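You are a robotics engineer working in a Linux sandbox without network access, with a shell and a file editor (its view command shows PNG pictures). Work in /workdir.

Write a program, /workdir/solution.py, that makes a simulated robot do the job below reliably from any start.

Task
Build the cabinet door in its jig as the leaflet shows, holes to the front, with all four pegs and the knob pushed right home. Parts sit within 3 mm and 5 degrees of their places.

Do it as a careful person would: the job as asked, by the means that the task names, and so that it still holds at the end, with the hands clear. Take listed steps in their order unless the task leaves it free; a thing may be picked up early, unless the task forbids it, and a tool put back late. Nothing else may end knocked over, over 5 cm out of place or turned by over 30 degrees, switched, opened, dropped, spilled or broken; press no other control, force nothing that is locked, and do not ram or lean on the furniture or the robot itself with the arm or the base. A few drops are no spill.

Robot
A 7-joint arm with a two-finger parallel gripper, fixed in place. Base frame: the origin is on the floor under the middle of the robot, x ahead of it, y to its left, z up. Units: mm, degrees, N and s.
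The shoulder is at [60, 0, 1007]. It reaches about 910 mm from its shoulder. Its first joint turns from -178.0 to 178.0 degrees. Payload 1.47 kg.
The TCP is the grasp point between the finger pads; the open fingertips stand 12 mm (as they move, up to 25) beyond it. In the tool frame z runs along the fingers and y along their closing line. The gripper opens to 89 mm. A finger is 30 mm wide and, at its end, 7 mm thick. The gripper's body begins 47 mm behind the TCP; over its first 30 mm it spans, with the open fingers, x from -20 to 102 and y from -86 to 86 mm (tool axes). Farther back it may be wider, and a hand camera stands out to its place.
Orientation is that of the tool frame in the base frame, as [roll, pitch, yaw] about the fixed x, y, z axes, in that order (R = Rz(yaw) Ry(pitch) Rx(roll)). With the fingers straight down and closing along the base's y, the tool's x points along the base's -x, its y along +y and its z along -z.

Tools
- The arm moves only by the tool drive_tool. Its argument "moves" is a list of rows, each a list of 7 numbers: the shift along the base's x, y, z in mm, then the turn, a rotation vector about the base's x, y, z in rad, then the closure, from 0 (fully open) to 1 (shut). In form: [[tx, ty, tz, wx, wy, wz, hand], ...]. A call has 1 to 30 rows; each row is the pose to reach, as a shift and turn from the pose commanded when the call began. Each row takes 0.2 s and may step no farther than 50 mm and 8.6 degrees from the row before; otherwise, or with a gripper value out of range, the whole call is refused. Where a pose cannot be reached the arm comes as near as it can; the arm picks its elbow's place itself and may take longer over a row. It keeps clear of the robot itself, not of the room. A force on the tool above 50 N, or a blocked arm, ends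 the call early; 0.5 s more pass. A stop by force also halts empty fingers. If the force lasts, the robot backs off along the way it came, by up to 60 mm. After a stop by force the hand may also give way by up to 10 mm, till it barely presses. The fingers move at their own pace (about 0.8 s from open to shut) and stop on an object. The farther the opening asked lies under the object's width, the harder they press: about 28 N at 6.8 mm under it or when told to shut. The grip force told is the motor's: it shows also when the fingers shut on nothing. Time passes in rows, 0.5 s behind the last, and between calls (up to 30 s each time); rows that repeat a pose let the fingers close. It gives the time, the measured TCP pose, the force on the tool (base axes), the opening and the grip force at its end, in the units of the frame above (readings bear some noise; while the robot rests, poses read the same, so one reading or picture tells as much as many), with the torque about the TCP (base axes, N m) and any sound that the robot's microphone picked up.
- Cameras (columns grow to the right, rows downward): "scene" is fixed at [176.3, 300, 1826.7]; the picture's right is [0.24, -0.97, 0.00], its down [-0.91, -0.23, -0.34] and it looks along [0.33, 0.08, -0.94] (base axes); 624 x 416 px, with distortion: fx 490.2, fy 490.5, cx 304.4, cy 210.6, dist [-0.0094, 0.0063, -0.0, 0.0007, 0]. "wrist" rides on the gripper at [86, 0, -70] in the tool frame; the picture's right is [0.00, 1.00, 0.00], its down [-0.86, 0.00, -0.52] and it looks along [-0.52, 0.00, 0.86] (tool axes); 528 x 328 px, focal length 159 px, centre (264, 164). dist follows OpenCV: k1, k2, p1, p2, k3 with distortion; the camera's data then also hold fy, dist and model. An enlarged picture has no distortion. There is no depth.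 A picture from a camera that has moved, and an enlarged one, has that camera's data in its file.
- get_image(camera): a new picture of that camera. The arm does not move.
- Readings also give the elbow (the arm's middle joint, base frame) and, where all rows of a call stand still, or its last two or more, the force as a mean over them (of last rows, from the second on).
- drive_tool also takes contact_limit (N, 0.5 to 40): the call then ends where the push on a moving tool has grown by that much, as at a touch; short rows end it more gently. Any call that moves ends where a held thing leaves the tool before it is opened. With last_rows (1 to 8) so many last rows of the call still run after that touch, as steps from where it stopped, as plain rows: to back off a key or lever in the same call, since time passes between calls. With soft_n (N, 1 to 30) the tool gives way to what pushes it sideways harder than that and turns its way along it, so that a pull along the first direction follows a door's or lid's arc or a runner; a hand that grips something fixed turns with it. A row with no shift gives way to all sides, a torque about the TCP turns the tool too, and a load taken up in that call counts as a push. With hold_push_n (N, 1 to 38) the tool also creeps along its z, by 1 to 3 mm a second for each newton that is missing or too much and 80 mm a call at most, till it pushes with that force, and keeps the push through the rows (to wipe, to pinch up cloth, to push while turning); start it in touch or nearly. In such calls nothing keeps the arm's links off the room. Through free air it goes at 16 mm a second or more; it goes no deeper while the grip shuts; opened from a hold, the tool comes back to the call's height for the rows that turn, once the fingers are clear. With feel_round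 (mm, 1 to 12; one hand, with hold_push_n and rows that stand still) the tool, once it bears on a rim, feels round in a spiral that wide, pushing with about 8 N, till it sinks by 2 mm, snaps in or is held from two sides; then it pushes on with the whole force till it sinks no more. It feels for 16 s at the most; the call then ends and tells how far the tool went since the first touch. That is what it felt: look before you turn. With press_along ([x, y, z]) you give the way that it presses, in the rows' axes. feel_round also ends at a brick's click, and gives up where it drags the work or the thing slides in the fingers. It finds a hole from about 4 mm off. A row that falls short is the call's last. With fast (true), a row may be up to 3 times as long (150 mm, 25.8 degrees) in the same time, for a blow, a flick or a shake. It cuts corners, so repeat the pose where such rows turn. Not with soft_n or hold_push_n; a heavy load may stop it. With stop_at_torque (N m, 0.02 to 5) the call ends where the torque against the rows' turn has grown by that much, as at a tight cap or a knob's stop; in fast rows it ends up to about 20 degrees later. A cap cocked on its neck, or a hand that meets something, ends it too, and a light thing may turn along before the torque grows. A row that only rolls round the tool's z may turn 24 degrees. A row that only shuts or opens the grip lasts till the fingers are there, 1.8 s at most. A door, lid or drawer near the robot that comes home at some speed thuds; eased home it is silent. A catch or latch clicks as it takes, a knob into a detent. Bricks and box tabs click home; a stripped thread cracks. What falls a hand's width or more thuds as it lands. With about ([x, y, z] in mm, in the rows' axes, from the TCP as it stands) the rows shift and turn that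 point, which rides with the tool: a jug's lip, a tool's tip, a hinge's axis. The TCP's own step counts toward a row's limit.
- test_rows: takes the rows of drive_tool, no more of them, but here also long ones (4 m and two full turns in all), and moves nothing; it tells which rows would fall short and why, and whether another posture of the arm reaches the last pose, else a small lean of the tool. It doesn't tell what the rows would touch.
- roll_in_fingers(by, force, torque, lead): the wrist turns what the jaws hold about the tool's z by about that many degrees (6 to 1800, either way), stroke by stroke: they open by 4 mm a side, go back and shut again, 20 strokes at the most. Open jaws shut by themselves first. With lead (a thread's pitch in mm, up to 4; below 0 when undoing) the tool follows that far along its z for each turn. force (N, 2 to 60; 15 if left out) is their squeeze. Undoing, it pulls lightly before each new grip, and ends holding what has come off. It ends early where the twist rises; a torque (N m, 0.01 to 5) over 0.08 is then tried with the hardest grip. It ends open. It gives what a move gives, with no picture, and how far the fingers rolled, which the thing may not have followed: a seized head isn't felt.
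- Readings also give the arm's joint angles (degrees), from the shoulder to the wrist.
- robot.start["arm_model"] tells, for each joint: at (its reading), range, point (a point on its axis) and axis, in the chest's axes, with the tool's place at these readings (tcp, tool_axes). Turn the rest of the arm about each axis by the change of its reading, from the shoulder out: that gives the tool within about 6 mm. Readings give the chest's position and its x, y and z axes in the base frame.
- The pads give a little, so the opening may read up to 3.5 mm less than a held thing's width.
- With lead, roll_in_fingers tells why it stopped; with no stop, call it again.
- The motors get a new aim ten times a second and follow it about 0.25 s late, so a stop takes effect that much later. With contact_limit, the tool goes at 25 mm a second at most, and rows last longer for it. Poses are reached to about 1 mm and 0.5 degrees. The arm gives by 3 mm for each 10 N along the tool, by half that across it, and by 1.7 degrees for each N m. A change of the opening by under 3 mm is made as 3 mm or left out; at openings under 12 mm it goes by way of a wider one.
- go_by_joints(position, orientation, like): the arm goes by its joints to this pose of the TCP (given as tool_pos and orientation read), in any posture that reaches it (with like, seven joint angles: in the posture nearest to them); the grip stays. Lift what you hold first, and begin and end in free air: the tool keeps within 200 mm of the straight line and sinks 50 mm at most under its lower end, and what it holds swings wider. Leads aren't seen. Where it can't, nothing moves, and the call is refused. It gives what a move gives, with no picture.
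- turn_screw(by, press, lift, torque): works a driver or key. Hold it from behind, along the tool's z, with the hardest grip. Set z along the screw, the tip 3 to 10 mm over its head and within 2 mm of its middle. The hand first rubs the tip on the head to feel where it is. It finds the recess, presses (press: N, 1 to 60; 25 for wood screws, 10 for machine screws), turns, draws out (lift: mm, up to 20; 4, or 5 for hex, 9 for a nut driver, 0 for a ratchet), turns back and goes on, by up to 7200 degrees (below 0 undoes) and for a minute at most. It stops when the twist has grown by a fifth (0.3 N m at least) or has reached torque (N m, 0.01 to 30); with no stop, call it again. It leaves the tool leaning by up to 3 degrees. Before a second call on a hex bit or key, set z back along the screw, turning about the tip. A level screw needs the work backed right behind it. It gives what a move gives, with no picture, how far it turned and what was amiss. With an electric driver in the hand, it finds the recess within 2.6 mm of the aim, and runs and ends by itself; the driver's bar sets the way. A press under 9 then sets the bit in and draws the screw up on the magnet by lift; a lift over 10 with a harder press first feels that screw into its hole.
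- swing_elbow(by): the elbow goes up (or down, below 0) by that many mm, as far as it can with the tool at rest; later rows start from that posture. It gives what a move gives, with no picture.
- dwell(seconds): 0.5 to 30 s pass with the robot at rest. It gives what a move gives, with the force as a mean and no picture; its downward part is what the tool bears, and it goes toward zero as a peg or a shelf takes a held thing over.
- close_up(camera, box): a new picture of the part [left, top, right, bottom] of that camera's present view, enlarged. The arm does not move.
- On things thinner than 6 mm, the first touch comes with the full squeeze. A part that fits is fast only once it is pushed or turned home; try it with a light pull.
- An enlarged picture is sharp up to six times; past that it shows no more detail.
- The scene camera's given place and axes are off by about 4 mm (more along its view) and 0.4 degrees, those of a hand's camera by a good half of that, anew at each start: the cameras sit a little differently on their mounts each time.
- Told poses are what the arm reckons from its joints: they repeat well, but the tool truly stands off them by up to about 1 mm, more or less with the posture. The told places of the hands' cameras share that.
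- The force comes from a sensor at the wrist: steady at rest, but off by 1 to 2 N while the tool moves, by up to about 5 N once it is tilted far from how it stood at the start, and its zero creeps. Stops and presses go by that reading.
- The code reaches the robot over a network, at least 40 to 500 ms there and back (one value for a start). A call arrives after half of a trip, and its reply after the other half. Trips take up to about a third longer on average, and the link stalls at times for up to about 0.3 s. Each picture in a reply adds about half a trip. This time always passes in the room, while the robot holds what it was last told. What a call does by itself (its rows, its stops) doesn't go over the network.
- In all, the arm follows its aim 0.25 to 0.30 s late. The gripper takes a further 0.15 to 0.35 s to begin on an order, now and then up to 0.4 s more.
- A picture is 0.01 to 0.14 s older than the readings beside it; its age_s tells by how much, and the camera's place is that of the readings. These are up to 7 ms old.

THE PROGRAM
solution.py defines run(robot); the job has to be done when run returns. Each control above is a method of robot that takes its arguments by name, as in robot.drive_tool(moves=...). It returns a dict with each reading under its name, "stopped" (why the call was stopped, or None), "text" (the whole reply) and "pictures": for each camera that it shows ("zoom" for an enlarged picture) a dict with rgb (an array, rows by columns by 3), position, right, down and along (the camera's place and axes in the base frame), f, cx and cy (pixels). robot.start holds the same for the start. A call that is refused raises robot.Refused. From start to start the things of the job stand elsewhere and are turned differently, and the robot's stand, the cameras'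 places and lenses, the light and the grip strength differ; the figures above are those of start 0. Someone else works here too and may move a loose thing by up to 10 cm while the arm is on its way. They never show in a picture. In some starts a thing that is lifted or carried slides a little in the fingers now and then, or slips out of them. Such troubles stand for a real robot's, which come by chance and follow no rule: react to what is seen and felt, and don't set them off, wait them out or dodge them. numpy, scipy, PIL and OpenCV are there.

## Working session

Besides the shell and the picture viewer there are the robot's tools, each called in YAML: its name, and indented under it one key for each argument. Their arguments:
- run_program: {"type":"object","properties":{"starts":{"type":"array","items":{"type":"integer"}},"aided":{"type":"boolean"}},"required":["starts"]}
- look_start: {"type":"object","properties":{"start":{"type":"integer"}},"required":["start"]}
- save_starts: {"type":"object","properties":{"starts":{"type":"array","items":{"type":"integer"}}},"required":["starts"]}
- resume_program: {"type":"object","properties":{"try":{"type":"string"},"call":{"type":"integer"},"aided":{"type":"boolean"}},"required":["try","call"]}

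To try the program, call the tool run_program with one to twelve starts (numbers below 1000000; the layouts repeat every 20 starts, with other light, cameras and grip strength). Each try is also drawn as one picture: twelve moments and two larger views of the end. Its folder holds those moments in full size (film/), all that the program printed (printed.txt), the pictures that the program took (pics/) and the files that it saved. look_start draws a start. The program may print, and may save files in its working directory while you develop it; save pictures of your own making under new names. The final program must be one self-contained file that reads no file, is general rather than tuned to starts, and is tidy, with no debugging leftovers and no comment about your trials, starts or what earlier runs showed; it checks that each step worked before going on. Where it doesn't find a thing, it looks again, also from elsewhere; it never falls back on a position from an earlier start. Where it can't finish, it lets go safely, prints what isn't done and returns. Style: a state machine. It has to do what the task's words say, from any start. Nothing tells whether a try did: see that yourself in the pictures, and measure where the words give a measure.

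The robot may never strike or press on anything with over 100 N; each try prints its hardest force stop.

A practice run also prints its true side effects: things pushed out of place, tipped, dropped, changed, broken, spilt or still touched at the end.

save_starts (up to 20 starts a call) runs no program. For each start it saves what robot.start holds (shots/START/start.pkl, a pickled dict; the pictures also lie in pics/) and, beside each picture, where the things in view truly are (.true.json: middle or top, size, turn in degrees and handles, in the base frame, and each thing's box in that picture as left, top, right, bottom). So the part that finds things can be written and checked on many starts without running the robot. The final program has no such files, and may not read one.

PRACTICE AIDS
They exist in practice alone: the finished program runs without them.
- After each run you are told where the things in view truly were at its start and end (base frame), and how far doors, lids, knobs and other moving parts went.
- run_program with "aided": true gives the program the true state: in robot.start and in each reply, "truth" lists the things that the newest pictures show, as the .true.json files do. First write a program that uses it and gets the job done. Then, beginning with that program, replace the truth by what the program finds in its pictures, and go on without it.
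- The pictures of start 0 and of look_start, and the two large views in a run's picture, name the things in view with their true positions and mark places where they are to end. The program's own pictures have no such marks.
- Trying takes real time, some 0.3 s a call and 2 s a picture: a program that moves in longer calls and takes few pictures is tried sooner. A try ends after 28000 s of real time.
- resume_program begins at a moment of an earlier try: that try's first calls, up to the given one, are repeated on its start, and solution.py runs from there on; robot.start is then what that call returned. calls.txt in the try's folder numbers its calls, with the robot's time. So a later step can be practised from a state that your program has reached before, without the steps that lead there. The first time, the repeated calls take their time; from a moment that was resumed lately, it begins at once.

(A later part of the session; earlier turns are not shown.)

```bash
cd /workdir && cat src/65_plan.py
```

```text
# ---------------------------------------------------------------------------
# Planning: which part to take, in which grip, and where to put it
# ---------------------------------------------------------------------------

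HOVER = 60.0        # how far behind a grip the hand stops to look
STAND_OFF = 7.0     # how far before an opening a part is lined up
SPARE_PLACES = list(itertools.product((100, 30, 0, -30, -100), (-110, -95, -125, -80, -140, -155)))   # before the jig
STILE_PLACES = [(0, -175), (0, -191)]       # more of them, for a standing stile only


@dataclass(eq=False)
class Berth:
    """A place for a part, and the way into it, in the axes of the thing that takes it."""

    host: Thing
    seat: np.ndarray
    way: np.ndarray
    mouth: float            # how far from the seat the part has to enter
    lead: np.ndarray        # from where it is brought before the mouth
    final: bool = False     # it is the part's place in the door
    early: float = 0.0      # how far before the seat the part may be let go

    def __post_init__(self):
        self.nominal = self.host.pose

    def pose(self, out=0.0):
        return self.host.pose @ shift(*(-out * self.way)) @ self.seat

    @property
    def inward(self):
        return self.host.pose[:3, :3] @ self.way

    @property
    def porch(self):
        return self.host.pose @ shift(*(self.lead - (self.mouth + STAND_OFF) * self.way)) @ self.seat

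    @property
    def give(self):
        """How far the host yields to a push."""
        return DOOR_GIVE * (self.seat[2, 3] - 70) * self.way[1]

    def proud(self, part):
        """How far a part is from being right in."""
        return (self.seat[:3, 3] - apply(inv(self.host.pose), part.place)) @ self.way

    def holds(self, part, slack=0.0):
        """Whether a part is in the mouth, or within `slack` mm of it."""
        return apart(part.pose, self.pose())[0] < self.mouth + slack


@dataclass(eq=False)
class Plan:
    part: Thing
    start: np.ndarray       # the part's pose, among those that its symmetry allows
    grip: Grip
    tipped: bool = False    # the grip tips the part into that pose
    berth: Berth = None
    gap: float = 0.0        # the opening with which the hand comes to the part
    means: str = 'grasp'    # or 'drag', 'lever' or 'topple'

    def pick(self):
        return self.start @ self.grip.pose

    @property
    def hover(self):
        return self.pick @ shift(z=-HOVER)


def slant_cost(tool):
    """A hand is best that closes level and points down, or else away from the robot."""
    return 20 * (1 + tool[2, 2]) + 60 * abs(tool[2, 1]) + 20 * max(0, -tool[:2, 2] @ unit(tool[:2, 3]))


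def turning_cost(a, b):
    return 2 * (3 - np.sum(a[:3, :3] * b[:3, :3]))


def moving_cost(a, b):
    turning = turning_cost(a, b)
    return turning + 3 * (turning > 0.1) + np.linalg.norm((a - b)[:3, 3]) / 30


def cheapest(options, surcharge):
    """Of (cost, option) pairs, the one that costs least with its surcharge, or (inf, None)."""
    best = (np.inf, None)
    for cost, option in sorted(options, key=first):
        if cost >= best[0]:
            break
        cost += surcharge(option)
        if cost < best[0]:
            best = (cost, option)
    return best


class Planner:
    """Plans the next move of one of the leaflet's steps."""

    def __init__(self, arm, bench, step):
        self.arm, self.bench, self.step = arm, bench, step
        self.postures, self.openings, self.failed = {}, {}, []
        door = joined(bench.door, bench.jig.pose) if bench.door else copy.copy(bench.jig)
        self.home = Berth(door, step.seat, Y if step.kind.plug else -Z, step.kind.mouth, -50 * Y, final=True)
        self.homes = [self.home]
        if step.kind.shape is PANEL:        # if it can't be lifted over the rails' tenons, it may pass between them
            self.home.early = 24
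            self.homes.append(replace(self.home, mouth=118, early=18))
        if step.kind.shape is KNOB_STILE:   # with a finger under it, it can be set on the tenons' ends
            self.homes.append(replace(self.home, early=18))

    def posture(self, pose):
        """The cost of the easiest posture that reaches a pose, and the wrist's roll in it."""
        key = (*(pose[:3, :3] * 8).round().ravel(), *(pose[:3, 3] / 6).round())
        if key not in self.postures:
            kinematics, fixed = self.arm.kinematics, [self.bench.bounds, *self.bench.door]
            self.postures[key] = min([(cost, joints[6]) for cost, joints in kinematics.postures(pose)
                                      if Limbs(kinematics, joints).clearance(fixed, 16) > 15], default=(np.inf, 0))
        return self.postures[key]

    def strain(self, pose):
        """What it costs the arm to reach a pose; infinite if it can't."""
        return max(0.0, self.posture(pose)[0] - 15) / 2 + 2 * max(0.0, 10 - self.arm.kinematics.slack(pose))

    def opening(self, part, pose, grip, rooms=(16, 10, 5)):
        """The widest useful opening with which the hand gets to and from a part at a pose, or 0."""
        tool, others = pose @ grip.pose, self.bench.obstacles(but=part)
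        if tool[2, 2] > 0.1 or hand_at(tool, grip.width).clearance(others, 1) < 1:
            return 0
        things = others + [Thing(part.shape, pose)] * (part is not self.arm.held)
        for room in rooms:
            gap = max(grip.width + room, 13)
            if (all(hand_at(tool @ shift(z=-back), gap).clearance(things, 1) >= 1 for back in (0, 12, 30, HOVER))
                    and all(hand_at(tool, gap - less).clearance(others, 1) >= 1 for less in range(16, room, 16))):
                return gap
        return 0

    def barred(self, part, poses):
        """Whether another loose part is in a part's way at one of these poses."""
        others = [other for other in self.bench.loose if other is not part]
        return any(Thing(part.shape, pose).clearance(others, 0) < -2.5 for pose in poses)

    def shortfall(self, part, grip, berth):
        """How far before its seat a part must be let go, for want of room for the hand; infinite if too far."""
        outs = np.arange(0, berth.early + 1 + 8 * (part is self.arm.held), 3)
        return next((out for out in outs if self.opening(part, berth.pose(out), grip)), np.inf)

    def placing_cost(self, part, grip, berth):
        """What it costs to bring a part into a berth; infinite if the hand can't."""
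        before = berth.pose(berth.mouth + STAND_OFF) @ grip.pose
        cost = self.shortfall(part, grip, berth) if self.arm.kinematics.slack(before) > 0 else np.inf
        if cost < np.inf:
            cost += max(self.strain(berth.porch @ grip.pose), self.strain(before)) + 40 * (berth in self.homes[1:])
        beyond = [shift(z=25) @ before] + [before @ shift(z=-HOVER)] * (not berth.final)
        return cost + 16 * sum(cost < np.inf and self.strain(pose) == np.inf for pose in beyond)

    def spare_places(self, part, attitude):
        """(room, berth) for a part on the bench, the roomiest first."""
        berths = [Berth(copy.copy(self.bench.jig), shift(x, y) @ resting(part.shape, attitude), -Z, 0, 20 * Z)
                  for x, y in SPARE_PLACES + STILE_PLACES * bool(part.shape in STILES and abs(attitude[2, 2]) > 0.9)]
        rooms = [Thing(part.shape, berth.pose()).clearance(self.bench.things(but=part), 45) for berth in berths]
        return sorted(zip(rooms, berths), key=lambda entry: -entry[0])

    def free_slots(self, part):
        rack, seats = self.bench.slots(part.shape)
        others = [thing for thing in self.bench.things(but=part) if thing is not rack]
        return [Berth(copy.copy(rack), seat @ yaw, -Z, 0 if part.shape is PEG else 28, 20 * Z)
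                for seat in seats for yaw in turns(Z, 2)
                if part.shape is not KNOB and Thing(part.shape, rack.pose @ seat).clearance(others, 5) >= 5]

    def ledges(self, part):
        """Berths with room for a finger under a part: the rails' empty rack, their tenons, or the jig's blocks."""
        if part.shape is not self.step.kind.shape or part.shape not in (PANEL, *STILES):
            return []
        if part.shape is PANEL:
            leaning = shift(0, 42, 34) @ turn(X, -30) @ shift(0, -48, 3) @ turn(Z, -90) @ turn(X, 90)
            return [Berth(copy.copy(self.bench.fixtures[RAIL_RACK]), shift(y=y) @ leaning, -Z, 0, 20 * Z)
                    for y in (-55, -15)]
        if self.bench.door:
            return [replace(self.homes[-1], seat=self.step.seat @ turn(Z, 180), final=False)]
        leaning = shift(0, 34.5, 80) @ turn(X, -12) @ shift(0, FACE, 22.5)
        return [Berth(copy.copy(self.bench.jig), leaning @ yaw, -Z, 0, 20 * Z) for yaw in turns(Z, 2)]

    def walls(self, part):
        """Berths for a flat panel against the sides of the racks and the jig that lie ahead of it, the nearest first.

        The host's origin is the pivot about which the panel can be raised there, and its y points into the wall."""
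        berths, flat = [], part.shape is PANEL and part.place[2] < BENCH_TOP + 6
        for shape, yaw in itertools.product((RAIL_RACK, PANEL_RACK, JIG), turns(Z, 4)) if flat else []:
            axes, low = self.bench.fixtures[shape].pose @ yaw, apply(inv(yaw), shape.corners).min(axis=0)
            x, y, _ = apply(inv(axes), part.place)
            for along in np.unique(np.clip(x + np.arange(-12, 13, 6), low[0] + 35, -low[0] - 35)):
                host = Thing(shape, axes @ shift(along, low[1] - 3, 3))
                if abs(along - x) < (low[1] - y - 30) / 3:
                    berths += [Berth(host, shift(y=3) @ turn(X, 90) @ resting(PANEL, edge), Y, 10, 0 * Y)
                               for edge in (UPRIGHT, turn(Y, 90))]
        return sorted(berths, key=lambda berth: apart(berth.pose(), part.pose)[0])

    def perches(self, part):
        """Groups of berths where a part can be set down for a new grip, the best first."""
        spare = [[berth for attitude in attitudes for room, berth in self.spare_places(part, attitude)[:2] if room > 6]
                 for attitudes in self.bench.kinds[part.shape].perches]
        yield spare.pop(0) if part.shape in STILES else self.free_slots(part)
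        yield from [self.ledges(part), *spare]

    def stances(self, part):
        """A part's pose; for an upright panel also that tipped toward the robot, as far as its slot lets it."""
        foot = shift(*part.place[:2], BENCH_TOP + 17) @ turned_like(self.bench.jig.pose)
        upright = part.shape is PANEL and abs(part.pose[2, 1]) < 0.025
        return [part.pose] + [foot @ turn(X, 3.5) @ inv(foot) @ part.pose] * bool(upright)

    def _best(self, parts, grips, berths, useful=lambda berth: True):
        """The cheapest plan that takes one of the parts to one of the useful berths, or None."""
        useful = functools.lru_cache(maxsize=None)(useful)
        scene = np.array([part.pose for part in self.bench.loose]).tobytes()
        seats = [(berth.pose(), berth) for berth in berths]
        slants = {grip: [(slant_cost(seat @ grip.pose), berth) for seat, berth in seats
                         if seat[2] @ grip.pose[:, 2] < 0.1] for grip in grips}
        least = {grip: min(map(first, options)) for grip, options in slants.items() if options}

        def berth_cost(part, grip, berth):
            cost = self.placing_cost(part, grip, berth) + turning_cost(berth.pose(), self.home.pose())
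            return cost if cost < np.inf and useful(berth) else np.inf

        @functools.lru_cache(maxsize=None)
        def placing(part, grip):
            return cheapest(slants[grip], lambda berth: berth_cost(part, grip, berth))

        def surcharge(plan):
            key = (scene, plan.start.tobytes(), plan.grip)
            if key not in self.openings:
                rooms = (36, 28, 22, 16) if plan.grip.skew else (24, 18) if plan.tipped else (16, 10, 5)
                self.openings[key] = self.arm.kinematics.slack(plan.pick) > 0 and self.opening(
                    plan.part, plan.part.pose, Grip(inv(plan.part.pose) @ plan.pick, plan.grip.width), rooms)
            plan.gap = self.openings[key]
            cost, plan.berth = placing(plan.part, plan.grip) if plan.gap else (np.inf, None)
            if plan.berth:
                roll = self.posture(plan.berth.porch @ plan.grip.pose)[1] - self.posture(plan.pick)[1]
                cost += abs(roll) / 30 + 2 * max(plan.grip.width + 16 - plan.gap, 0)
                cost += max(self.strain(plan.hover), self.strain(plan.pick)) - least[plan.grip]
            return cost

        parts = [part for part in parts if not self.barred(part, [shift(z=z) @ part.pose for z in range(6, 70, 4)])]
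        starts = [(part, pose @ symmetry, pose is not part.pose) for part in parts for pose in self.stances(part)
                  for symmetry in self.bench.kinds[part.shape].symmetries]
        plans = [Plan(part, start @ grip.tip, grip, tipped) for part, start, tipped in starts for grip in least
                 if start[2] @ grip.tip @ grip.pose[:, 2] < 0.1]
        return cheapest([(plan.grip.cost + least[plan.grip] + 8 * plan.tipped + slant_cost(plan.pick)
                          + moving_cost(self.arm.pose, plan.pick), plan) for plan in plans], surcharge)[1]

    def _homeward(self, parts, groups):
        """A plan to the door, else to a perch from which one leads on, among so many groups; or None.

        An end rail that lies flat goes by way of a perch, where its groove can be seen."""
        way_in = [self.home.pose(out) for out in np.arange(0, self.home.mouth + 2 * STAND_OFF, 4)]
        ready = [part for part in parts if not (self.barred(part, way_in) or part.shape is END_RAIL and lies_flat(part))]
        plan = self._best(ready, self.step.kind.grips, self.homes)
        for part in parts:
            for rank, berths in zip(range(0 if plan else groups), self.perches(part)):
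                if plan := self._via(part, berths, lambda: self._homeward([part], rank)):
                    break
        return plan

    def _leads_on(self, part, berth, sequel):
        """Whether a function finds a plan once a part has been put into a berth."""
        pose, part.pose = part.pose, berth.pose()
        self.bench.let_settle(part)
        plan, part.pose = sequel(), pose
        return plan is not None

    def _via(self, part, berths, sequel):
        """A plan that takes a part to one of the berths, such that a function then finds a plan; or None."""
        handles = self.bench.kinds[part.shape].handles
        return self._best([part], handles, berths, lambda berth: self._leads_on(part, berth, sequel))

    def _free(self, part, tool, gap):
        """Whether the hand that slides a part can stand at a pose."""
        return hand_at(tool, gap).clearance(self.bench.obstacles(but=part), 2) > 1.5 and self.strain(tool) < 60

    def _room(self, part, pose):
        """How much room a part would have at a pose; less where it would lie too near the bench's edge."""
        moved = Thing(part.shape, pose)
        depths = apply(inv(self.bench.jig.pose), moved.corners)[:, 1]
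        return moved.clearance(self.bench.things(but=part), 30) - 3 * np.abs(depths - depths.clip(-200, 120)).max()

    def _topple(self, part):
        """A plan that pushes a stile that stands top down onto the side where it has more room; or None."""
        if part.shape not in STILES or part.pose[2, 2] > -0.99 or part.place[2] > BENCH_TOP + 25:
            return None
        options = [(0, None)]
        for side, height, yaw in itertools.product(turns(Z, 2), (36, 42), (0, 180)):
            foot = Thing(part.shape, on_bench(part.pose) @ side)
            lying = shift(y=32) @ resting(part.shape, turn(X, -90) @ turned_like(inv(foot.pose) @ part.pose))
            tool = foot.pose @ shift(0, -30, height) @ on_fingertips(downward(yaw))
            berth = Berth(foot, lying, Y, 32, 0 * Y)
            plan = Plan(part, part.pose, Grip(inv(part.pose) @ tool, 0), berth=berth, means='topple')
            if all(self._free(part, pose, 0) for pose in (plan.hover, tool, shift(*berth.mouth * berth.inward) @ tool)):
                options.append((self._room(part, berth.pose()), plan))
        return max(options, key=first)[1]

    def _lever(self, part):
        """A plan that pushes a flat panel against a wall, where it can be levered upright and then taken; or None."""
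        things = self.bench.things(but=part)
        for berth, symmetry, yaw in itertools.product(self.walls(part), HALF_TURNS, (0, 180)):
            start, pivot = shift(z=3) @ on_bench(part.pose @ symmetry @ inv(berth.seat)) @ berth.seat, berth.host.pose
            tool = pivot @ shift(0, 2 * berth.seat[1, 3] - 24, fingertip(FORK_GAP)) @ downward(yaw)
            plan = Plan(part, start, Grip(inv(berth.pose()) @ tool, 0), berth=berth, gap=FORK_GAP, means='lever')
            path = [start @ nudge(share * six_of(inv(start) @ berth.pose())) for share in np.linspace(0, 1, 7)]
            tools = [plan.hover, *(path @ plan.grip.pose), *(levering(tool, pivot, angle) for angle in (30, 60, 90))]
            if (apart(part.pose @ symmetry, berth.pose())[1] < 46
                    and all(self._free(part, pose, FORK_GAP) for pose in tools)
                    and all(Thing(PANEL, pose).clearance(things, 0) > -2.5 for pose in path)
                    and self._leads_on(part, replace(berth, seat=turn(X, -90) @ berth.seat),
                                       lambda: self._homeward([part], 2))):
                return plan
        return None

    def _drags(self, part):
        """Plans that slide a part under the shut fingertips to where it has more room, the best first."""
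        jig, free = self.bench.jig.pose, functools.partial(self._free, part, gap=0)

        def room(way):
            return self._room(part, shift(*way) @ part.pose)

        def worth(way):
            aside = abs(apply(inv(jig), part.place + way)[0]) * (part.shape is PANEL)
            return room(way) - aside / 8 - np.linalg.norm(way) / 20

        def passable(way, tool):
            return all(room(share * way) > min(room(0 * way), 0) - 1.5 and free(shift(*share * way) @ tool)
                       for share in np.linspace(0, 1, 5))

        tops = [shift(*point + 200 * Z * (1 - share)) @ turned_like(jig)
                for point in (part.place, part.place - 12 * jig[:3, 1])
                if (share := part.entry(point + 200 * Z, [point])[0]) < 1]
        tools = [top @ on_fingertips(downward(yaw, tilt) @ turn(Z, roll)) for tilt in (0, 15, 30, 42, 55)
                 for top in tops for roll in (0, 90, -90) for yaw in (0, 90, -90, 180) if tilt or not roll]
        tools = [tool for tool in tools if free(tool) and free(tool @ shift(z=-HOVER))]
        ways = [far * (jig @ yaw)[:3, 0] for yaw in turns(Z, 8) for far in (15, 25, 40, 60, 90, 130)]
        gains = [(worth(way) - worth(0 * way), way) for way in ways]
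        for gain, way in sorted(gains, key=first, reverse=True):
            berth = Berth(copy.copy(self.bench.jig), inv(jig) @ shift(*way) @ part.pose, -Z, 0, 0 * Z)
            for tool in itertools.islice((tool for tool in tools if gain > 2 and passable(way, tool)), 1):
                yield Plan(part, part.pose, Grip(inv(part.pose) @ tool, 0), berth=berth, means='drag')

    def _onward(self, parts):
        """A plan that brings one of the parts nearer to the door, if need be without gripping it; or None."""
        if plan := (next(filter(None, map(self._topple, parts)), None) or self._homeward(parts, 3)
                    or next(filter(None, map(self._lever, parts)), None)):
            return plan
        for part in parts:
            for plan in itertools.islice(self._drags(part), 4):
                if self._leads_on(part, plan.berth, lambda: self._lever(part) or self._homeward([part], 2)):
                    return plan
        return None

    def plan(self):
        """Bring a part of the step's kind nearer to the door, or else move a part that is in its way."""
        parts = self.bench.stock(self.step.kind)
        if plan := self._onward(parts):
            return plan
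        seated = Thing(self.step.kind.shape, self.home.pose())
        for other in self.bench.loose:
            if other.clearance([seated] + [part for part in parts if part is not other], 45) < 45:
                for berths in self.perches(other):
                    if plan := self._via(other, berths, lambda: self._onward(parts)):
                        return plan
        if plan := next(itertools.chain(*map(self._drags, parts)), None):
            return plan
        raise Trouble(f'there is no way to grip the {self.step.name}')

    def room_to_tip(self, plan):
        """The nearest pose at which a part that is gripped askew has room to tip straight."""
        arm, obstacles = self.arm, self.bench.obstacles(but=plan.part)
        lag = max(apply(plan.start @ inv(plan.grip.tip) - plan.start, plan.part.shape.corners), key=np.linalg.norm)
        ways = [lag * [share, share, 0] + rise * Z for share in (0, 0.4, 0.8, 1.2) for rise in range(10, 130, 10)]
        poses = [shift(*way) @ arm.aim for way in sorted(ways, key=np.linalg.norm)]
        return max(poses, key=lambda pose: arm.clearance(pose, obstacles, 5))

    def stops(self, berth):
        """The hand's poses on the way to a berth, such that a plug stays on the bench if it falls.

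        It is taken away from the bench's edge first. The knob would tumble head first, so it is carried sidelong."""
        arm, part, tray = self.arm, self.arm.held, self.bench.fixtures[TRAY]
        x, y, _ = apply(inv(tray.pose), part.place)
        inland, porch = shift(*apply(tray.pose, [min(x, 0), max(y, 45), 80])), berth.porch

        def roll(pose):
            return self.posture(pose @ arm.grip.pose)[1]

        stops = [(inland @ turned_like(part.pose), arm.joints[6])] * self.bench.kinds[part.shape].plug
        if part.shape is KNOB:
            sidelong = min([porch @ turn(Z, side * 90 * berth.final) for side in SIDES],
                           key=lambda pose: 2 * abs(roll(pose) - roll(porch)) + abs(roll(pose) - arm.joints[6]))
            stops += [(inland @ turned_like(sidelong), roll(sidelong)), (sidelong, roll(porch))]
        tools = [pose @ arm.grip.pose for pose, near in stops if abs(roll(pose) - near) < 135]
        return [tool for tool in tools if self.strain(tool) < 15
                and arm.clearance(tool, self.bench.obstacles(but=part), arm.ROOM) >= arm.ROOM]

    def plan_anew(self, failed):
        """For the part in the hand: a plan to a berth in place of a failed one, mostly for a new grip; or None."""
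        arm, part = self.arm, self.arm.held
        grips = [Grip(symmetry @ arm.grip.pose, arm.gap) for symmetry in self.bench.kinds[part.shape].symmetries]
        untried = self.homes if failed.final and self.placing_cost(part, arm.grip, failed) == np.inf else []
        self.failed.append(failed.pose())
        for berths in itertools.chain([untried], self.perches(part)) if len(self.failed) < 4 else []:
            berths = [berth for berth in berths
                      if berth.final or all(apart(berth.pose(), pose)[0] > 9 for pose in self.failed)]
            options = [(slant_cost(berth.pose() @ grip.pose), Plan(part, arm.pose @ inv(grip.pose), grip, berth=berth))
                       for grip in grips for berth in berths]
            if plan := cheapest(options, lambda plan: self.placing_cost(part, plan.grip, plan.berth))[1]:
                return plan
        return None
```

```bash
cd /workdir && cat src/70_build.py | head -330
```

```text
# ---------------------------------------------------------------------------
# The job, as a state machine: each state returns the next one
# ---------------------------------------------------------------------------

# The hand's poses on the jig for measuring it; and for looking over the bench, with the x of each picture's middle.
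CLOSE_STATIONS = [shift(120, -50, 170) @ downward(180, -25), shift(0, -20, 150) @ downward(180),
                  shift(-60, 0, 170) @ downward(-90)]
FRONT_STATION = shift(0, -140, 200) @ downward(0, 25)
TOURS = [[(shift(40, -120, 310) @ downward(180, -25), (60, -230, 350)),
          (shift(0, 20, 320) @ downward(180), (-150, 150)),
          (shift(-120, -230, 255) @ downward(-50, 20), (-230, 60)),
          (shift(300, -230, 255) @ downward(50, 20), (0, 320))],
         [(shift(-330, -60, 280) @ downward(90), (-330, -100)),
          (shift(-100, 60, 320) @ downward(-120), (-200, 100)),
          (shift(200, 40, 320) @ downward(150), (100, 400)),
          (shift(60, -150, 290) @ downward(90), (-60, 200)),
          (shift(440, -130, 270) @ downward(120), (250, 500))]]


class Builder:
    ROUNDS = 20     # how often one step may be taken up anew
    SEARCHES = 5    # how often in a row the bench may be searched in vain
    # For each look at a fitted part: how proud a peg may then stand, and the force of the press that else follows.
    CHECKS = [(0.7, 22), (1.3, 32), (2.0, 32), (2.5, 0)]
    # Where a part is tried in its opening: how far along the jig and how far across it.
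    TRIES = [(0, 0), (0, 1.4), (0, -1.4), (1.5, 0), (-1.5, 0), (3, 0), (-3, 0)]
    SAG = 0.4       # how far the arm sinks as it starts to push a plug
    SWINGS = [0, 0, 3, -3, 6, -6]   # how a panel may hang askew unseen, for each attempt

    def __init__(self, robot):
        self.arm = Arm(robot)
        self.eyes = Eyes(robot, self.arm)
        self.steps = leaflet()
        self.bench = self.step = self.planner = self.plan = None
        self.rounds = self.searches = 0
        self.checks = []    # those that are left for a part that has been let go in its berth

    def run(self):
        state = self.find_jig
        while state:
            try:
                state = state()
            except Trouble as trouble:
                print(f'{state.__name__}: {trouble}')
                self.rounds += 1
                remedy = self.trace_slip if isinstance(trouble, Slip) else self.recover
                state = remedy if self.rounds < self.ROUNDS else self.give_up

    # -- Finding things --

    def find_jig(self):
        """Look for the jig where the scene camera looks, then beside that."""
        scene, self.bench = self.eyes.whole['scene'].pose, None
        bearing = heading(scene[:3, 3] + scene[:3, 2] * (BENCH_TOP - scene[2, 3]) / scene[2, 2])
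        aside = (0, -40, 40, -80, 80)[self.rounds % 5]
        area = patch(turn(Z, bearing + aside - 90) @ shift(0, 560, BENCH_TOP), span(1100), span(700))
        unknown = Thing(area.shape, shift(z=270) @ area.pose)
        self.arm.travel(area.pose @ shift(0, -20, 330) @ downward(180, -20), [unknown])
        view = self.eyes.look('wrist', apply(area.pose, box_corners(span(1100), span(700), [0])))
        view.learn_grey()
        lowest = Thing(area.shape, shift(z=-5) @ area.pose)     # how the camera sits is not yet known
        if not (jig := find_level([view], JIG, area, [lowest])):
            raise Trouble('the jig was not found')
        self.bench = Bench(jig, self.steps)
        return self.calibrate

    def calibrate(self):
        """Measure the jig, and with it how the wrist camera sits."""
        jig, views = self.bench.jig, []
        for station in CLOSE_STATIONS:
            self.stand_at(station)
            views += [self.look_over('wrist', span(170, x), [-40, 45], [0, 80]) for x in (-85, 85)]
        doubts = {jig: doubt([3, 3, 0], [0, 0, 0.6]), views[0].mount: doubt([2, 2, 3], 0.3)}
        if measure(views, [jig], [], doubts, 10).support < 0.4:
            raise Trouble('the jig could not be measured')
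        self.bench = Bench(jig, self.steps)
        return self.choose

    def look_around(self):
        """Look over the bench from several sides, and from others if that was in vain."""
        bench, views = self.bench, []
        for station, middles in TOURS[self.searches % len(TOURS)]:
            self.stand_at(shift(self.searches // 2 * 70) @ station)
            self.arm.set_gap(FULL_GAP)
            here = [self.look_over('wrist', span(360, x), [-215, 100]) for x in middles]
            if not views and not self.searches:
                here[0].learn_grey()
            mount = copy.copy(here[0].mount)    # the arm errs a little, in each posture in its own way
            for view in here:
                view.mount = mount
            views += here
        self.searches += 1
        if not bench.find_fixtures(views):
            raise Trouble('the racks were not found')
        above = [self.look_over('scene', span(360, x), [-215, 100]) for x in (-170, 150)]
        above[0].learn_grey()
        measure(above, bench.things(), bench.things(), {above[0].mount: doubt([3, 3, 6], 0.35)}, 22)
        bench.take_stock(views + above, self.plan and self.plan.part)
        return self.choose

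    # -- One step of the leaflet --

    def choose(self):
        step = next((step for step in self.steps if not step.part), None)
        if not step:
            return self.inspect
        if step is not self.step:
            self.step, self.rounds, self.searches = step, 0, 0
        self.rounds += 1
        self.planner, self.plan = Planner(self.arm, self.bench, step), None
        if self.rounds >= self.ROUNDS:
            return self.give_up
        if self.bench.stock(step.kind):
            return self.approach
        return self.look_around if self.searches < self.SEARCHES else self.give_up

    def approach(self):
        """Hover before a part and make sure of where it lies, which may change the plan."""
        self.plan, measured = self.planner.plan(), []
        while True:
            part = self.plan.part
            if self.arm.gap > self.plan.gap + 3:
                self.arm.narrow(self.plan.gap, self.bench.obstacles())
            self.go(self.plan.hover)
            if measured.count(part) == 2:
                break
            if not self.bench.confirm([self.eyes.look('wrist', part.corners, 12)], part):
                return self.look_around
            measured.append(part)
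            self.plan, self.searches = self.planner.plan(), 0
            distance, angle = apart(self.arm.aim, self.plan.hover)
            if self.plan.part is part and distance < 25 and angle < 16:
                break
        return getattr(self, self.plan.means)

    def drag(self):
        """Slide a part to where the fingers have room to take it."""
        arm, plan = self.arm, self.plan
        if self.touch_down():
            arm.drive(shift(z=-5) @ arm.aim)
            arm.drive(shift(*(plan.berth.pose() - plan.start)[:3, 3]) @ arm.aim, pace=5, limit=20)
            plan.part.pose = plan.berth.pose()
        arm.drive(shift(z=10) @ arm.aim @ shift(z=-30))
        return self.look_around if plan.part.shape in HOLLOWS else self.choose

    def topple(self):
        """Push a stile that stands top down over onto its side."""
        arm, plan, berth = self.arm, self.plan, self.plan.berth
        arm.set_gap(plan.gap)
        arm.drive(plan.hover)
        if arm.drive(plan.pick, limit=6) and arm.drive(shift(*berth.mouth * berth.inward) @ arm.aim, pace=3, limit=6):
            plan.part.pose = berth.pose()
        arm.drive(shift(z=40) @ arm.aim)
        return self.look_around

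    def lever(self):
        """Push a flat panel against a wall by its edge; if it lay there already, raise that edge till it stands."""
        arm, plan, berth = self.arm, self.plan, self.plan.berth
        pivot, flush = berth.host.pose, np.less(apart(plan.start, berth.pose()), [berth.mouth, 6]).all()
        if not self.touch_down() or (arm.aim - plan.pick)[2, 3] > 1:
            raise Trouble('the fingers did not find the bench beside the panel')
        arm.drive(shift(z=1.2 if flush else 2.5) @ arm.aim)
        idle = arm.force
        arm.drive(berth.pose(-14) @ inv(plan.start) @ arm.aim, limit=6)
        tool, plan.part.pose = arm.aim, berth.pose()
        for angle in [0, 0, *range(0, 91, 6)] if flush else []:
            push = (idle - arm.force) @ (pivot @ turn(X, -angle))[:3, 1]
            tool = shift(*np.clip(1 - push / 8, -1, 1) * berth.inward) @ tool
            arm.drive(levering(tool, pivot, angle))
            plan.part.pose = pivot @ turn(X, -angle) @ berth.seat
        arm.drive(shift(*8 * (Z if flush else -berth.inward)) @ arm.aim, pace=1)
        arm.drive(shift(z=30) @ arm.aim)
        return self.choose

    def grasp(self):
        arm, plan = self.arm, self.plan
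        arm.set_gap(plan.gap)
        arm.drive(plan.hover)
        touched = not arm.drive(plan.pick, limit=8)
        if touched and apart(arm.aim, plan.pick)[0] > 4:
            raise Trouble('the fingers met something')
        if not touched and hand_at(shift(z=-3) @ plan.pick, plan.gap).clearance(self.bench.obstacles(plan.part), 0) < 0:
            touched = not arm.drive(shift(z=-6) @ plan.pick, pace=1, limit=4)   # feel for what the part lies on
            if not touched:
                arm.drive(plan.pick)
        if touched:
            arm.drive(shift(z=0.7 + fingertip(plan.grip.width) - fingertip(plan.gap)) @ arm.aim)
        arm.set_gap(0)
        arm.held, arm.in_hand = plan.part, inv(arm.aim) @ plan.start
        if plan.grip.skew:
            arm.drive(self.planner.room_to_tip(plan), limit=15)
        if not (-3.8 < arm.gap - plan.grip.width < 2.5 and arm.drive(shift(z=35) @ arm.aim, limit=38)):
            arm.held = None
            raise Trouble(f'the {self.step.name} does not come up in the fingers as it should')
        return self.carry

    def carry(self):
        """Bring the part before its berth, and see how it has kept its place in the fingers."""
        for stop in self.planner.stops(self.plan.berth):
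            if np.greater(apart(self.arm.aim, stop), [45, 20]).any():
                with contextlib.suppress(NoWay):
                    self.go(stop)
        self.go(self.plan.berth.porch @ inv(self.arm.in_hand))
        self.sight_held()
        return self.turn_over if self.upside_down() else self.fit

    def turn_over(self):
        """Roll the stile in the hand by half a turn."""
        self.arm.in_hand = self.arm.in_hand @ turn(Y, 180)
        self.arm.held.pose = self.arm.pose @ self.arm.in_hand
        self.go(self.plan.berth.porch @ inv(self.arm.in_hand))
        self.sight_held()
        return self.fit

    def fit(self):
        """Line the part up and put it in; if it does not go in, draw it back and measure it anew."""
        arm, berth = self.arm, self.plan.berth
        plug = berth.final and self.step.kind.plug
        for attempt in range(5 if plug else 6 if arm.held.shape is PANEL else 2):
            self.align()
            if self.push(attempt) if plug else self.lower(attempt):
                return self.release
            back = berth.mouth + STAND_OFF + 10 - berth.proud(arm.held)
            arm.drive(shift(*(-back * berth.inward)) @ arm.aim, limit=25)
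            arm.drive(shift(*(berth.nominal[:3, :3] @ berth.lead)) @ arm.aim, limit=6)
            arm.rest()
            self.sight_held()
        raise Trouble(f'the {self.step.name} does not go in')

    def release(self):
        arm, part, berth = self.arm, self.plan.part, self.plan.berth
        gap = self.planner.opening(part, berth.pose(max(berth.proud(part), 0) + 3), arm.grip)
        arm.held, part.pose, self.checks = None, berth.pose(), self.CHECKS * berth.final
        arm.set_gap(gap or arm.gap + 8)
        arm.drive(arm.aim @ shift(z=-HOVER), 15)
        if berth.final:
            return self.check
        self.bench.let_settle(part)
        toppled = apart(part.pose, berth.pose())[1] > TOPPLING - 2
        return self.look_around if self.planner.failed or toppled or part.shape is END_RAIL else self.choose

    def check(self):
        """See that the part is right home, and press it if it is not."""
        part, berth = self.plan.part, self.plan.berth
        tolerance, force = self.checks[0]
        there = self.sight_seated() or self.feel_seated()
        silent = part.shape is KNOB and force and not self.arm.snapped
        self.step.done = there and berth.proud(part) < {PEG: tolerance, PANEL: 4}.get(part.shape, 2.2) and not silent
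        if there and force and not self.step.done:
            del self.checks[0]
            self.press(force)
            return self.check
        self.checks = []
        if there and not (self.step.done or self.step.kind.plug):
            raise Trouble(f'the {self.step.name} does not go right home')
        self.bench.loose.remove(part)
        if not there:
            raise Trouble(f'the {self.step.name} is not in its place')
        self.step.part, part.pose = part, self.bench.jig.pose @ self.step.seat
        return self.choose

    # -- The ends --

    def inspect(self):
        """Draw the hand away, and see that the door stands true in its jig."""
        jig, door = self.bench.jig, joined(self.bench.door, self.bench.jig.pose)
        self.stand_at(FRONT_STATION)
        views = [self.look_over('wrist', span(170, x), [-40, 10], [0, 240]) for x in (-85, 85)]
        doubts = {door: doubt(0.7, [0.7, 0.1, 0.1], shift(z=50)), views[0].mount: doubt(0.7, 0.2)}
        share = measure(views, [door, jig], [door, jig], doubts, 10).share
        off = np.abs(door.corners - apply(jig.pose, door.shape.corners)).max()
        left = [f'the {step.name} is not right home' for step in self.steps if not step.done]
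        left += ['the door does not stand true in its jig'] * bool(share < SEEN or off > 3)
        print('Not done: ' + '; '.join(left) if left else 'The door is built.')

    def trace_slip(self):
        """Find out where a part is that has left the fingers: in its berth, or else somewhere on the bench."""
        berth = self.plan.berth
        self.back_off()
        self.checks = self.CHECKS * bool(berth.final and berth.holds(self.plan.part) and self.feel_seated())
        return self.check if self.checks else self.look_around

    def recover(self):
        """Get clear after a trouble, and go on from what is then seen."""
        arm, plan = self.arm, self.plan
        if not self.step:
            return self.find_jig
        if plan:
            plan.grip.cost += 5
        self.back_off()
        if self.checks:
            return self.check
        if arm.held and (plan := self.planner.plan_anew(plan.berth)):
            self.plan, arm.in_hand = plan, inv(plan.grip.pose)
            return self.carry
        self.let_go()
        return self.look_around

    def give_up(self):
        print('Not done:', ', '.join(step.name for step in self.steps if not step.done) or 'the last look at the door')
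        for means in (self.back_off, self.let_go, lambda: self.stand_at(TOURS[0][0][0])) if self.step else ():
            with contextlib.suppress(Trouble):
                means()

    # -- Means --

    def go(self, pose):
        self.arm.travel(pose, self.bench.obstacles(but=self.arm.held))

    def stand_at(self, station):
        """Go to a pose on the jig, or as near to it as the arm reaches with ease and the things leave room."""
        pose = self.bench.jig.pose @ station
        for _ in range(12):
            if hand_at(pose, FULL_GAP).clearance(self.bench.obstacles(), 20) < 20:
                pose = shift(z=20) @ pose
            elif not any(strain < 45 for strain, _ in self.arm.kinematics.postures(pose)):
                pose = shift(*(25 * np.sign(450 - np.linalg.norm(pose[:2, 3])) * unit(pose[:2, 3]))) @ pose
            else:
                break
        self.go(pose)

    def look_over(self, camera, x, y, z=(0,)):
        return self.eyes.look(camera, apply(self.bench.jig.pose, box_corners(x, y, z)))

    def touch_down(self):
        """Lower the fingertips where the plan says; tell whether they came to bear on something."""
        arm, plan = self.arm, self.plan
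        arm.set_gap(plan.gap)
        arm.drive(plan.hover)
        arm.drive(shift(z=10) @ plan.pick, limit=6)
```

```bash
cd /workdir && cat src/70_build.py | sed -n 330,530p
```

```text
        arm.drive(shift(z=10) @ plan.pick, limit=6)
        return not arm.drive(shift(z=-20) @ plan.pick, pace=2, limit=4)

    def back_off(self):
        """Draw the hand back from what it touches, with what it holds."""
        arm = self.arm
        if not arm.held and arm.closure == 1:
            arm.set_gap(arm.gap + 13)
        if arm.clearance(arm.aim, self.bench.obstacles(but=arm.held), arm.ROOM) < arm.ROOM:
            way = arm.aim[:3, 2]
            if arm.held:
                berth = self.plan.berth
                way = berth.inward if berth.holds(arm.held, 2 * STAND_OFF) else -Z
            with contextlib.suppress(Trouble):
                arm.drive(shift(*(-50 * way)) @ arm.aim, limit=25)

    def let_go(self):
        """Lower what is in the hand onto a free place of the bench, however it sits in the fingers."""
        arm, bench, part = self.arm, self.bench, self.arm.held
        if not part:
            return
        for _, berth in self.planner.spare_places(part, turned_like(inv(bench.jig.pose) @ part.pose))[:8]:
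            with contextlib.suppress(Trouble):
                self.go(berth.pose(50) @ inv(arm.in_hand))
                break
        with contextlib.suppress(Trouble):
            arm.drive(shift(z=BENCH_TOP - 20 - part.corners[:, 2].min()) @ arm.aim, limit=5)
        arm.held = None
        bench.let_settle(part)
        self.back_off()

    def sight(self, part, sure, unsure, strays, more_views=()):
        """Measure a part together with the host of its berth; return the share of its edges that was found.

        It is sought where it should be, with little and with much doubt, then from stray (trust, pose, doubt)."""
        bench, berth, expected = self.bench, self.plan.berth, part.pose
        depths = apply(inv(berth.host.pose), part.corners) @ berth.way
        views = [self.eyes.look('scene', part.corners, 35), self.eyes.look('wrist', part.corners, 20), *more_views]
        if np.ptp(depths) > 100:
            views.append(self.eyes.look('wrist', part.corners[depths > depths.max() - 10], 30))
        scene, things = views[0], [thing for thing in bench.things(but=part)
                                   if thing not in bench.door and thing.shape is not berth.host.shape] + [berth.host]
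        prior, sideways = berth.nominal, 0.9
        if self.arm.held and self.step.kind.plug and berth.holds(part, 2 * STAND_OFF):
            prior, sideways = berth.host.pose, 0.2      # so near the hole, the fingers hide its sides

        def attempt(trust, pose, spread, reach):
            part.pose, berth.host.pose, scene.mount = pose, prior, copy.copy(self.eyes.mounts['scene'])
            doubts = {part: spread, berth.host: doubt([sideways, 0.5, 0.6], [0.6, 0.05, 0.1], shift(z=60)),
                      scene.mount: doubt(1.2, 0.1, inv(scene.pose) @ pose)}
            share = measure(views, [part, berth.host], [part, *things], doubts, reach).share
            return trust * share, share, part.pose, berth.host.pose

        far = 10 + part.shape.radius / 15
        results = [attempt(1.05 + 1.6 / part.shape.radius, expected, sure, 5), attempt(1, expected, unsure, far)]
        if strays and (max(map(first, results)) < 0.68 or part.shape is PANEL):
            swarm = Swarm(views, part.shape, things)
            results += [attempt(*stray, far / 2) for stray in strays(swarm)]
            results = [(odds * (0.3 + swarm.colour(pose[None], swarm.inner)[0, 0]), share, pose, host)
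                       for odds, share, pose, host in results]
        _, share, part.pose, berth.host.pose = max(results, key=first)
        return share

    def sight_held(self, slid=True):
        """Measure the part in the hand, which may have `slid` or swung in the fingers; tell how far it did."""
        arm, part = self.arm, self.arm.held
        expected, pads = part.pose, inv(arm.in_hand) @ shift(z=15)

        def strays(swarm):
            steps = 14 * CHANCE.normal(size=(2, 3000, 3))
            sunk = [expected @ pads @ shift(*(-far * arm.pose[2, :3] * (X + Z))) for far in (7, 17, 27, 37)]
            swung = sunk[0] @ nudges(steps[0] * (X + Z), steps[1] * Y) @ inv(pads)
            plumb = doubt(0.5 + 3.5 * np.abs(expected[2, :3]), [0.3, 1, 0.3], shift(*pads[:3, 3]))
            return ([(1.03, pose @ inv(pads), plumb) for pose in sunk]
                    + [(0.9, pose, unsure / 2) for pose in swarm.climb(swung, False, arm.pose[:3, 1])[:4]])

        sure = doubt(0.35, 0.25, pads)
        unsure = doubt([4, 0.5, 4], [0.3, 3, 0.3], pads) if slid else sure
        share = self.sight(part, sure, unsure, strays if slid and not self.step.kind.plug else None)
        if share < (0.22 if part.shape is KNOB else 0.33):
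            part.pose = expected
            raise Trouble(f'the {self.step.name} is not seen in the fingers')
        arm.in_hand = inv(arm.pose) @ part.pose
        return np.abs(part.corners - apply(expected, part.shape.corners)).max()

    def upside_down(self):
        """Whether the part in the hand is a stile that lay on its holes, and has its groove in the other edge."""
        part = self.arm.held
        if part.shape not in STILES or self.plan.start[2, 1] < 0.5:
            return False
        view = self.eyes.look('scene', part.corners, 35)
        view.mount = copy.copy(view.mount)
        measure([view], [part], [part], {view.mount: doubt(1.2, 0.1, inv(view.pose) @ part.pose)}, 4)
        thought, other = (hollowness([view], Thing(part.shape, part.pose @ roll), []) for roll in turns(Y, 2))
        return other > thought + 0.9

    def sight_seated(self):
        """Measure the part that has been put into its berth; tell whether it is there."""
        part, berth = self.plan.part, self.plan.berth
        along, mouth = np.abs(berth.way), shift(*(part.shape.high * berth.way / 2))
        unsure = doubt(0.5 + 4 * along, min(3, 50 / part.shape.radius) * (1.1 - along), mouth)
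        views = []
        if self.step.kind.plug:     # from straight ahead, a plug that sags looks like one that stands proud
            views.append(self.eyes.look('wrist', part.corners, 20))
            with contextlib.suppress(Trouble):
                self.arm.drive(shift(*-70 * np.sign(berth.seat[0, 3]) * berth.nominal[:3, 0]) @ self.arm.aim, limit=6)
        outs = [(0.82, berth.pose(out), unsure / 2) for out in (0, 6, 12, 18)]
        share = self.sight(part, doubt(0.4 + 1.5 * along, 0.3), unsure, lambda _: outs, views)
        if part.shape is PANEL and 4 <= berth.proud(part) < 12:     # the edges of its bevelled top look alike
            return self.feel_seated()
        return share > (0.56 if part.shape is PEG else 0.4) and berth.proud(part) > -3

    def align(self):
        """Line the part up before its opening. A panel is seen edge-on, which tells little in front of other wood."""
        arm, berth = self.arm, self.plan.berth
        for _ in range(3):
            left = arm.aim
            if berth.final and self.planner.placing_cost(arm.held, arm.grip, berth) == np.inf:
                raise Trouble(f'the {self.step.name} has slid too far in the fingers')
            arrived = arm.drive(berth.pose(berth.mouth + STAND_OFF) @ inv(arm.in_hand), limit=6)
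            if not arrived:
                arm.drive(left, limit=15)
            arm.rest()
            if self.sight_held(arm.held.shape is not PANEL) < 1.2 and arrived:
                break

    def lower(self, attempt):
        """Lower the part into its berth, trying a little to each side where it meets a rim; tell whether it is in."""
        arm, part, berth = self.arm, self.plan.part, self.plan.berth
        short = min(self.planner.shortfall(part, arm.grip, berth), (0.7 if berth.early else 0.25) * berth.mouth)
        swing = shift(z=part.shape.high[2]) @ turn(Y, self.SWINGS[attempt]) @ shift(z=-part.shape.high[2])
        seated = berth.pose(short or (-3 if berth.mouth else -0.5)) @ swing @ inv(arm.in_hand)
        for x, y in self.TRIES:
            goal = shift(*(berth.nominal[:3, :2] @ [x, y])) @ seated
            arm.drive(shift(z=(arm.aim - goal)[2, 3]) @ goal, limit=6)
            arm.drive(goal, pace=1.5, limit=5)
            if berth.proud(part) < short + (5 if berth.mouth else 9):
                return True
            arm.drive(shift(z=4) @ arm.aim)
            arm.rest()
        return berth.proud(part) < short + berth.mouth / 4

    def push(self, attempt):
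        """Push the plug in the hand into its hole; tell whether it went in."""
        arm, part, berth = self.arm, self.plan.part, self.plan.berth
        aside = shift(*(0.7 * berth.nominal[:3, [0, 2]] @ self.TRIES[attempt] + self.SAG * Z))
        arm.drive(aside @ berth.pose(berth.mouth + STAND_OFF) @ inv(arm.in_hand), limit=6)
        idle = arm.force
        arm.drive(aside @ berth.pose(-3) @ inv(arm.in_hand), limit=6)
        if berth.proud(part) + berth.give > berth.mouth - 6:
            arm.shove(berth.inward, 10 + 2 * attempt, berth.proud(part) + berth.give, idle)
        if berth.proud(part) + 0.8 * berth.give > berth.mouth - 4:
            return False
        arm.shove(berth.inward, 19, berth.proud(part) + berth.give + 3, idle)
        return True

    @contextlib.contextmanager
    def fingertips(self, out):
        """Set the shut fingers `out` mm before the head of the part in the berth, and take them away afterward."""
        arm, berth, kind = self.arm, self.plan.berth, self.step.kind
        heads = yawed([kind.head.pose], 1 if kind.plug else 4)
        head = min(heads, key=lambda head: self.planner.strain(berth.pose(out) @ head @ shift(z=-HOVER / 2)))
        tip = apply(head, [-15 * kind.plug, 0, fingertip(0)])
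        aside = apply(self.plan.part.pose, tip) - apply(berth.pose(), tip)
        before = shift(*aside) @ berth.pose(out) @ head
        arm.narrow(0, self.bench.obstacles())
        self.go(before @ shift(z=-HOVER / 2))
        arm.drive(before, limit=6)
        yield
        arm.drive(before, 5)
        arm.drive(before @ shift(z=-HOVER / 2), 15)
        arm.set_gap(30)

    def feel_seated(self):
        """Feel for the part in its berth; tell whether it is there."""
        arm, part, berth = self.arm, self.plan.part, self.plan.berth
        part.pose = berth.pose()
        with self.fingertips(22):
            start = arm.pose
            touched = not arm.drive(shift(*(31 * berth.inward)) @ arm.aim, pace=2, limit=3.5)
            part.pose = berth.pose(23 + berth.give / 5 - (arm.pose - start)[:3, 3] @ berth.inward)
        return touched

    def press(self, force):
        """Press the part in the berth home."""
        berth = self.plan.berth
        with self.fingertips(8):
            self.arm.shove(berth.inward, force, berth.proud(self.plan.part) + berth.give + 15, self.arm.force)


def run(robot):
    Builder(robot).run()
```

```bash
cd /workdir && cat src/60_bench.py
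```

```text
# ---------------------------------------------------------------------------
# What is known about the bench
# ---------------------------------------------------------------------------

SEEN = 0.3      # the rating from which on a thing counts as seen


def first(entry):
    return entry[0]


def find_level(views, shape, area, things):
    """The fixture of a shape that stands on an area, among known things that bear or hide it; or None."""
    swarm = Swarm(views, shape, things)

    def best(poses):
        return max((swarm.examine(pose @ yaw, level=True) for pose in poses for yaw in turns(Z, 2)), key=first)

    _, thing = best(swarm.climb(swarm.scatter([UPRIGHT], area), free=False)[:4])
    rating, thing = best(thing.pose @ shift(x) for x in (-14, -7, 0, 7, 14))    # one step of it may pass for the next
    return Thing(shape, on_bench(thing.pose)) if rating > 0.8 * SEEN else None


def lies_flat(thing):
    """Whether a part lies on a face. Its groove is then in the shade of a side, where it hardly shows."""
    return abs(thing.pose[2, 1]) > 0.9


def hollowness(views, thing, others):
    """Above zero if the views show dark where a thing should have holes and grooves; below if they don't."""
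    total = 0.0
    for view, (middle, outward, across) in itertools.product(views, HOLLOWS[thing.shape]):
        points = apply(thing.pose, middle + np.outer([-6.8, 6.8, -1.5, 0, 1.5], across))
        pixels, depth = view.project(points)
        facing = unit(view.pose[:3, 3] - points[3]) @ thing.pose[:3, :3] @ outward
        if facing > max(0.2, 0.35 * depth[3] / view.focal[0]) and view.shows(points, others).all():
            light = view.read(view.image, pixels).mean(axis=1)
            trust = 0.15 if across is Y and lies_flat(thing) else 1
            total += trust * np.clip((light[:2].min() - light[2:].min()) / 5 - 1, -1, 1)
    return total


class Bench:
    def __init__(self, jig, steps):
        self.jig, self.steps = jig, steps
        self.kinds = {step.kind.shape: step.kind for step in steps}
        self.top = patch(jig.pose, [-480, 680], [-215, 165])
        self.bounds = Thing(Shape([box(span(3000), [-230, 900], [-300, 0]),
                                   box(span(3000), [165, 900], [0, 270])]), jig.pose)
        self.fixtures = {JIG: jig}
        self.loose = []
        self.phantoms = []      # parts that were not there at a closer look

    @property
    def door(self):
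        return [step.part for step in self.steps if step.part]

    def things(self, but=None):
        return [thing for thing in [*self.fixtures.values(), *self.door, *self.loose] if thing is not but]

    def obstacles(self, but=None):
        return [self.bounds] + self.things(but)

    def stock(self, kind):
        return [part for part in self.loose if part.shape is kind.shape]

    def missing(self, kind):
        return sum(step.kind is kind and not step.part for step in self.steps) - len(self.stock(kind))

    def slots(self, shape):
        """The fixture that holds parts of a shape, and their seats on it."""
        if shape in (END_RAIL, MIDDLE_RAIL):
            return self.fixtures[RAIL_RACK], [shift(0, y, 89) for y in ((-80, 80) if shape is END_RAIL else [0])]
        if shape is PANEL:
            return self.fixtures[PANEL_RACK], [shift(0, y, 68.5) for y in (-35, 35)]
        if shape is PEG:
            return self.fixtures[TRAY], [shift(x, 0, 26) for x in range(-95, 40, 10)]
        return self.fixtures[TRAY], [shift(82.5, 0, 32.5) @ turn(X, -90)] if shape is KNOB else []

    def slotted(self, shape):
        """The poses in which a part may stand in its slots: upright, or leaning as far as they let it."""
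        rack, seats = self.slots(shape)
        leans = () if shape is PEG else (0, -3.5, 3.5)
        return [rack.pose @ shift(y=-lean) @ seat @ turn(X, lean) for seat in seats for lean in leans]

    def slotted_near(self, shape, pose, mm, degrees):
        slots = [slot @ flip for slot in self.slotted(shape) for flip in HALF_TURNS]
        return [slot for slot in slots if np.less(apart(slot, pose), [mm, degrees]).all()]

    def settled(self, part):
        """The pose in which a part lies level on what is right under it, or None."""
        kind, attitude, others = self.kinds[part.shape], turned_like(part.pose), self.obstacles(but=part)
        ups = [(attitude @ symmetry @ inv(rest))[:3, 2] for rest in kind.rests for symmetry in kind.symmetries]
        up = max(ups, key=lambda up: up[2])
        lean = np.degrees(np.arccos(min(up[2], 1)))
        pose = shift(*part.place[:2]) @ resting(part.shape, turn(unit(np.cross(up, Z)), lean) @ attitude)
        levels = np.unique(np.round(4 * np.concatenate([fixture.corners[:, 2] for fixture in self.fixtures.values()])))
        under = np.abs(levels / 4 + pose[2, 3] - part.place[2]) < 6
        for level in levels[under | (np.abs(levels / 4 - part.corners[:, 2].min()) < 1)] / 4:
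            if lean < 35 and abs(Thing(part.shape, shift(z=level - 3) @ pose).clearance(others, 0) + 3) < 0.4:
                return shift(z=level) @ pose
        return None

    # -- Bringing it up to date --

    def let_settle(self, part):
        pose = self.settled(part)
        part.pose = part.pose if pose is None else pose

    def find_fixtures(self, views):
        """Find the racks and the tray, and bring the views in line with them; tell whether all are found."""
        new = [shape for shape in (RAIL_RACK, PANEL_RACK, TRAY) if shape not in self.fixtures]
        for shape in new:
            if fixture := find_level(views, shape, self.top, [self.top, *self.obstacles()]):
                if shape is PANEL_RACK:     # it is square, and its slots run along the jig
                    fixture.pose = min((fixture.pose @ yaw for yaw in turns(Z, 4)),
                                       key=lambda pose: apart(pose, self.jig.pose)[1])
                self.fixtures[shape] = fixture
        doubts = {view.mount: doubt(0.7, 0.2) for view in views}
        doubts.update({self.fixtures[shape]: doubt([2, 2, 0.3], [0, 0, 1]) for shape in new if shape in self.fixtures})
        measure(views, list(self.fixtures.values()), self.things(), doubts, 3)
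        return len(self.fixtures) == 4

    def sightings(self, swarm, poses):
        """(rating, part) for what the views show near these poses: lying anyhow, standing in a slot, or level."""
        found = []
        for pose in poses:
            rating, part = swarm.examine(pose, level=False)
            found.append((0.85 * rating, part))
            if near := [slot for guess in (pose, part.pose) for slot in self.slotted_near(part.shape, guess, 5, 3)]:
                found.append(swarm.examine(near[0], level=True, play=0.6))
            elif (level := self.settled(part)) is not None:
                found.append(swarm.examine(level, level=True))
        return found

    def add(self, swarm, poses, least):
        """Add the missing parts that the views show near these poses."""
        found = []
        for rating, part in self.sightings(swarm, poses):
            disproved = sum(phantom.shape is part.shape and apart(phantom.pose, part.pose)[0] < 8
                            for phantom in self.phantoms)
            found.append((rating * 0.8 ** disproved, part))
        for rating, part in sorted(found, key=first, reverse=True):
            counted = any(other.shape.distance(apply(inv(other.pose), [part.place]), 1) < 1 for other in self.loose)
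            apart_enough = not counted and part.clearance(self.loose, 0) > -3
            if rating > least and self.missing(self.kinds[part.shape]) and apart_enough:
                self.loose.append(part)

    def right_way(self, views, part, shape, known):
        """(score, pose) for the half turn in which a shape best suits the views of a part, and what was known."""
        poses = [part.pose @ flip for flip in HALF_TURNS]
        scores = [hollowness(views, Thing(shape, pose), self.things(but=part))
                  + any(old.shape is shape and np.less(apart(old.pose, pose), [50, 30]).all() for old in known)
                  + 0.2 * np.diag(inv(self.jig.pose) @ pose)[1:3].sum() for pose in poses]
        return max(zip(scores, poses), key=first)

    def take_stock(self, views, doubted):
        """Find all loose parts anew: where they were (but a doubted one), in their slots, or anywhere on the bench."""
        known = [copy.copy(part) for part in self.loose]
        for part in self.loose[:]:
            rating, seen = Swarm(views, part.shape, self.obstacles(but=part)).examine(part.pose, level=True)
            if rating < 1.3 * SEEN or np.abs(seen.corners - part.corners).max() > 3 or part is doubted:
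                self.loose.remove(part)
        kinds = sorted(self.kinds.values(), key=lambda kind: -kind.shape.radius)
        for anywhere, least in ((False, 0.8 * SEEN), (True, 1.4 * SEEN), (True, SEEN)):
            for kind in kinds:
                poses = self.slotted(kind.shape)
                if self.missing(kind) and (anywhere or poses):
                    swarm = Swarm(views, kind.shape, self.obstacles())
                    if anywhere:
                        poses = swarm.climb(swarm.scatter(kind.rests, self.top, 40), free=True)
                    self.add(swarm, poses, least)
        pair = [part for part in self.loose if part.shape in STILES]
        shapes = max(itertools.permutations([part.shape for part in pair]), key=lambda shapes: sum(
            self.right_way(views, part, shape, known)[0] for part, shape in zip(pair, shapes)))
        for part, shape in zip(pair, shapes):
            part.shape = shape
        for part in self.loose:
            if part.shape in HOLLOWS:
                part.pose = self.right_way(views, part, part.shape, known)[1]

    def confirm(self, views, part):
        """Measure a loose part anew; tell whether it is there."""
        swarm = Swarm(views, part.shape, self.obstacles(but=part))
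        self.loose.remove(part)
        found = self.sightings(swarm, [part.pose])
        if max(found, key=first)[0] < 0.55:
            strays = CHANCE.normal(size=(2, 3000, 3)) * CHANCE.random((3000, 1))
            guesses = part.pose @ nudges(12 * strays[0], 12 * strays[1] / part.shape.levers)
            guesses = swarm.climb(guesses, True)[:4] + self.slotted_near(part.shape, part.pose, 12, 9)
            found += [(0.9 * rating, seen) for rating, seen in self.sightings(swarm, guesses)]
        self.loose.insert(0, part)
        rating, seen = max(found, key=first)
        if rating > 0.8 * SEEN:
            part.pose = seen.pose
        else:
            self.phantoms.append(part)
        return part not in self.phantoms
```

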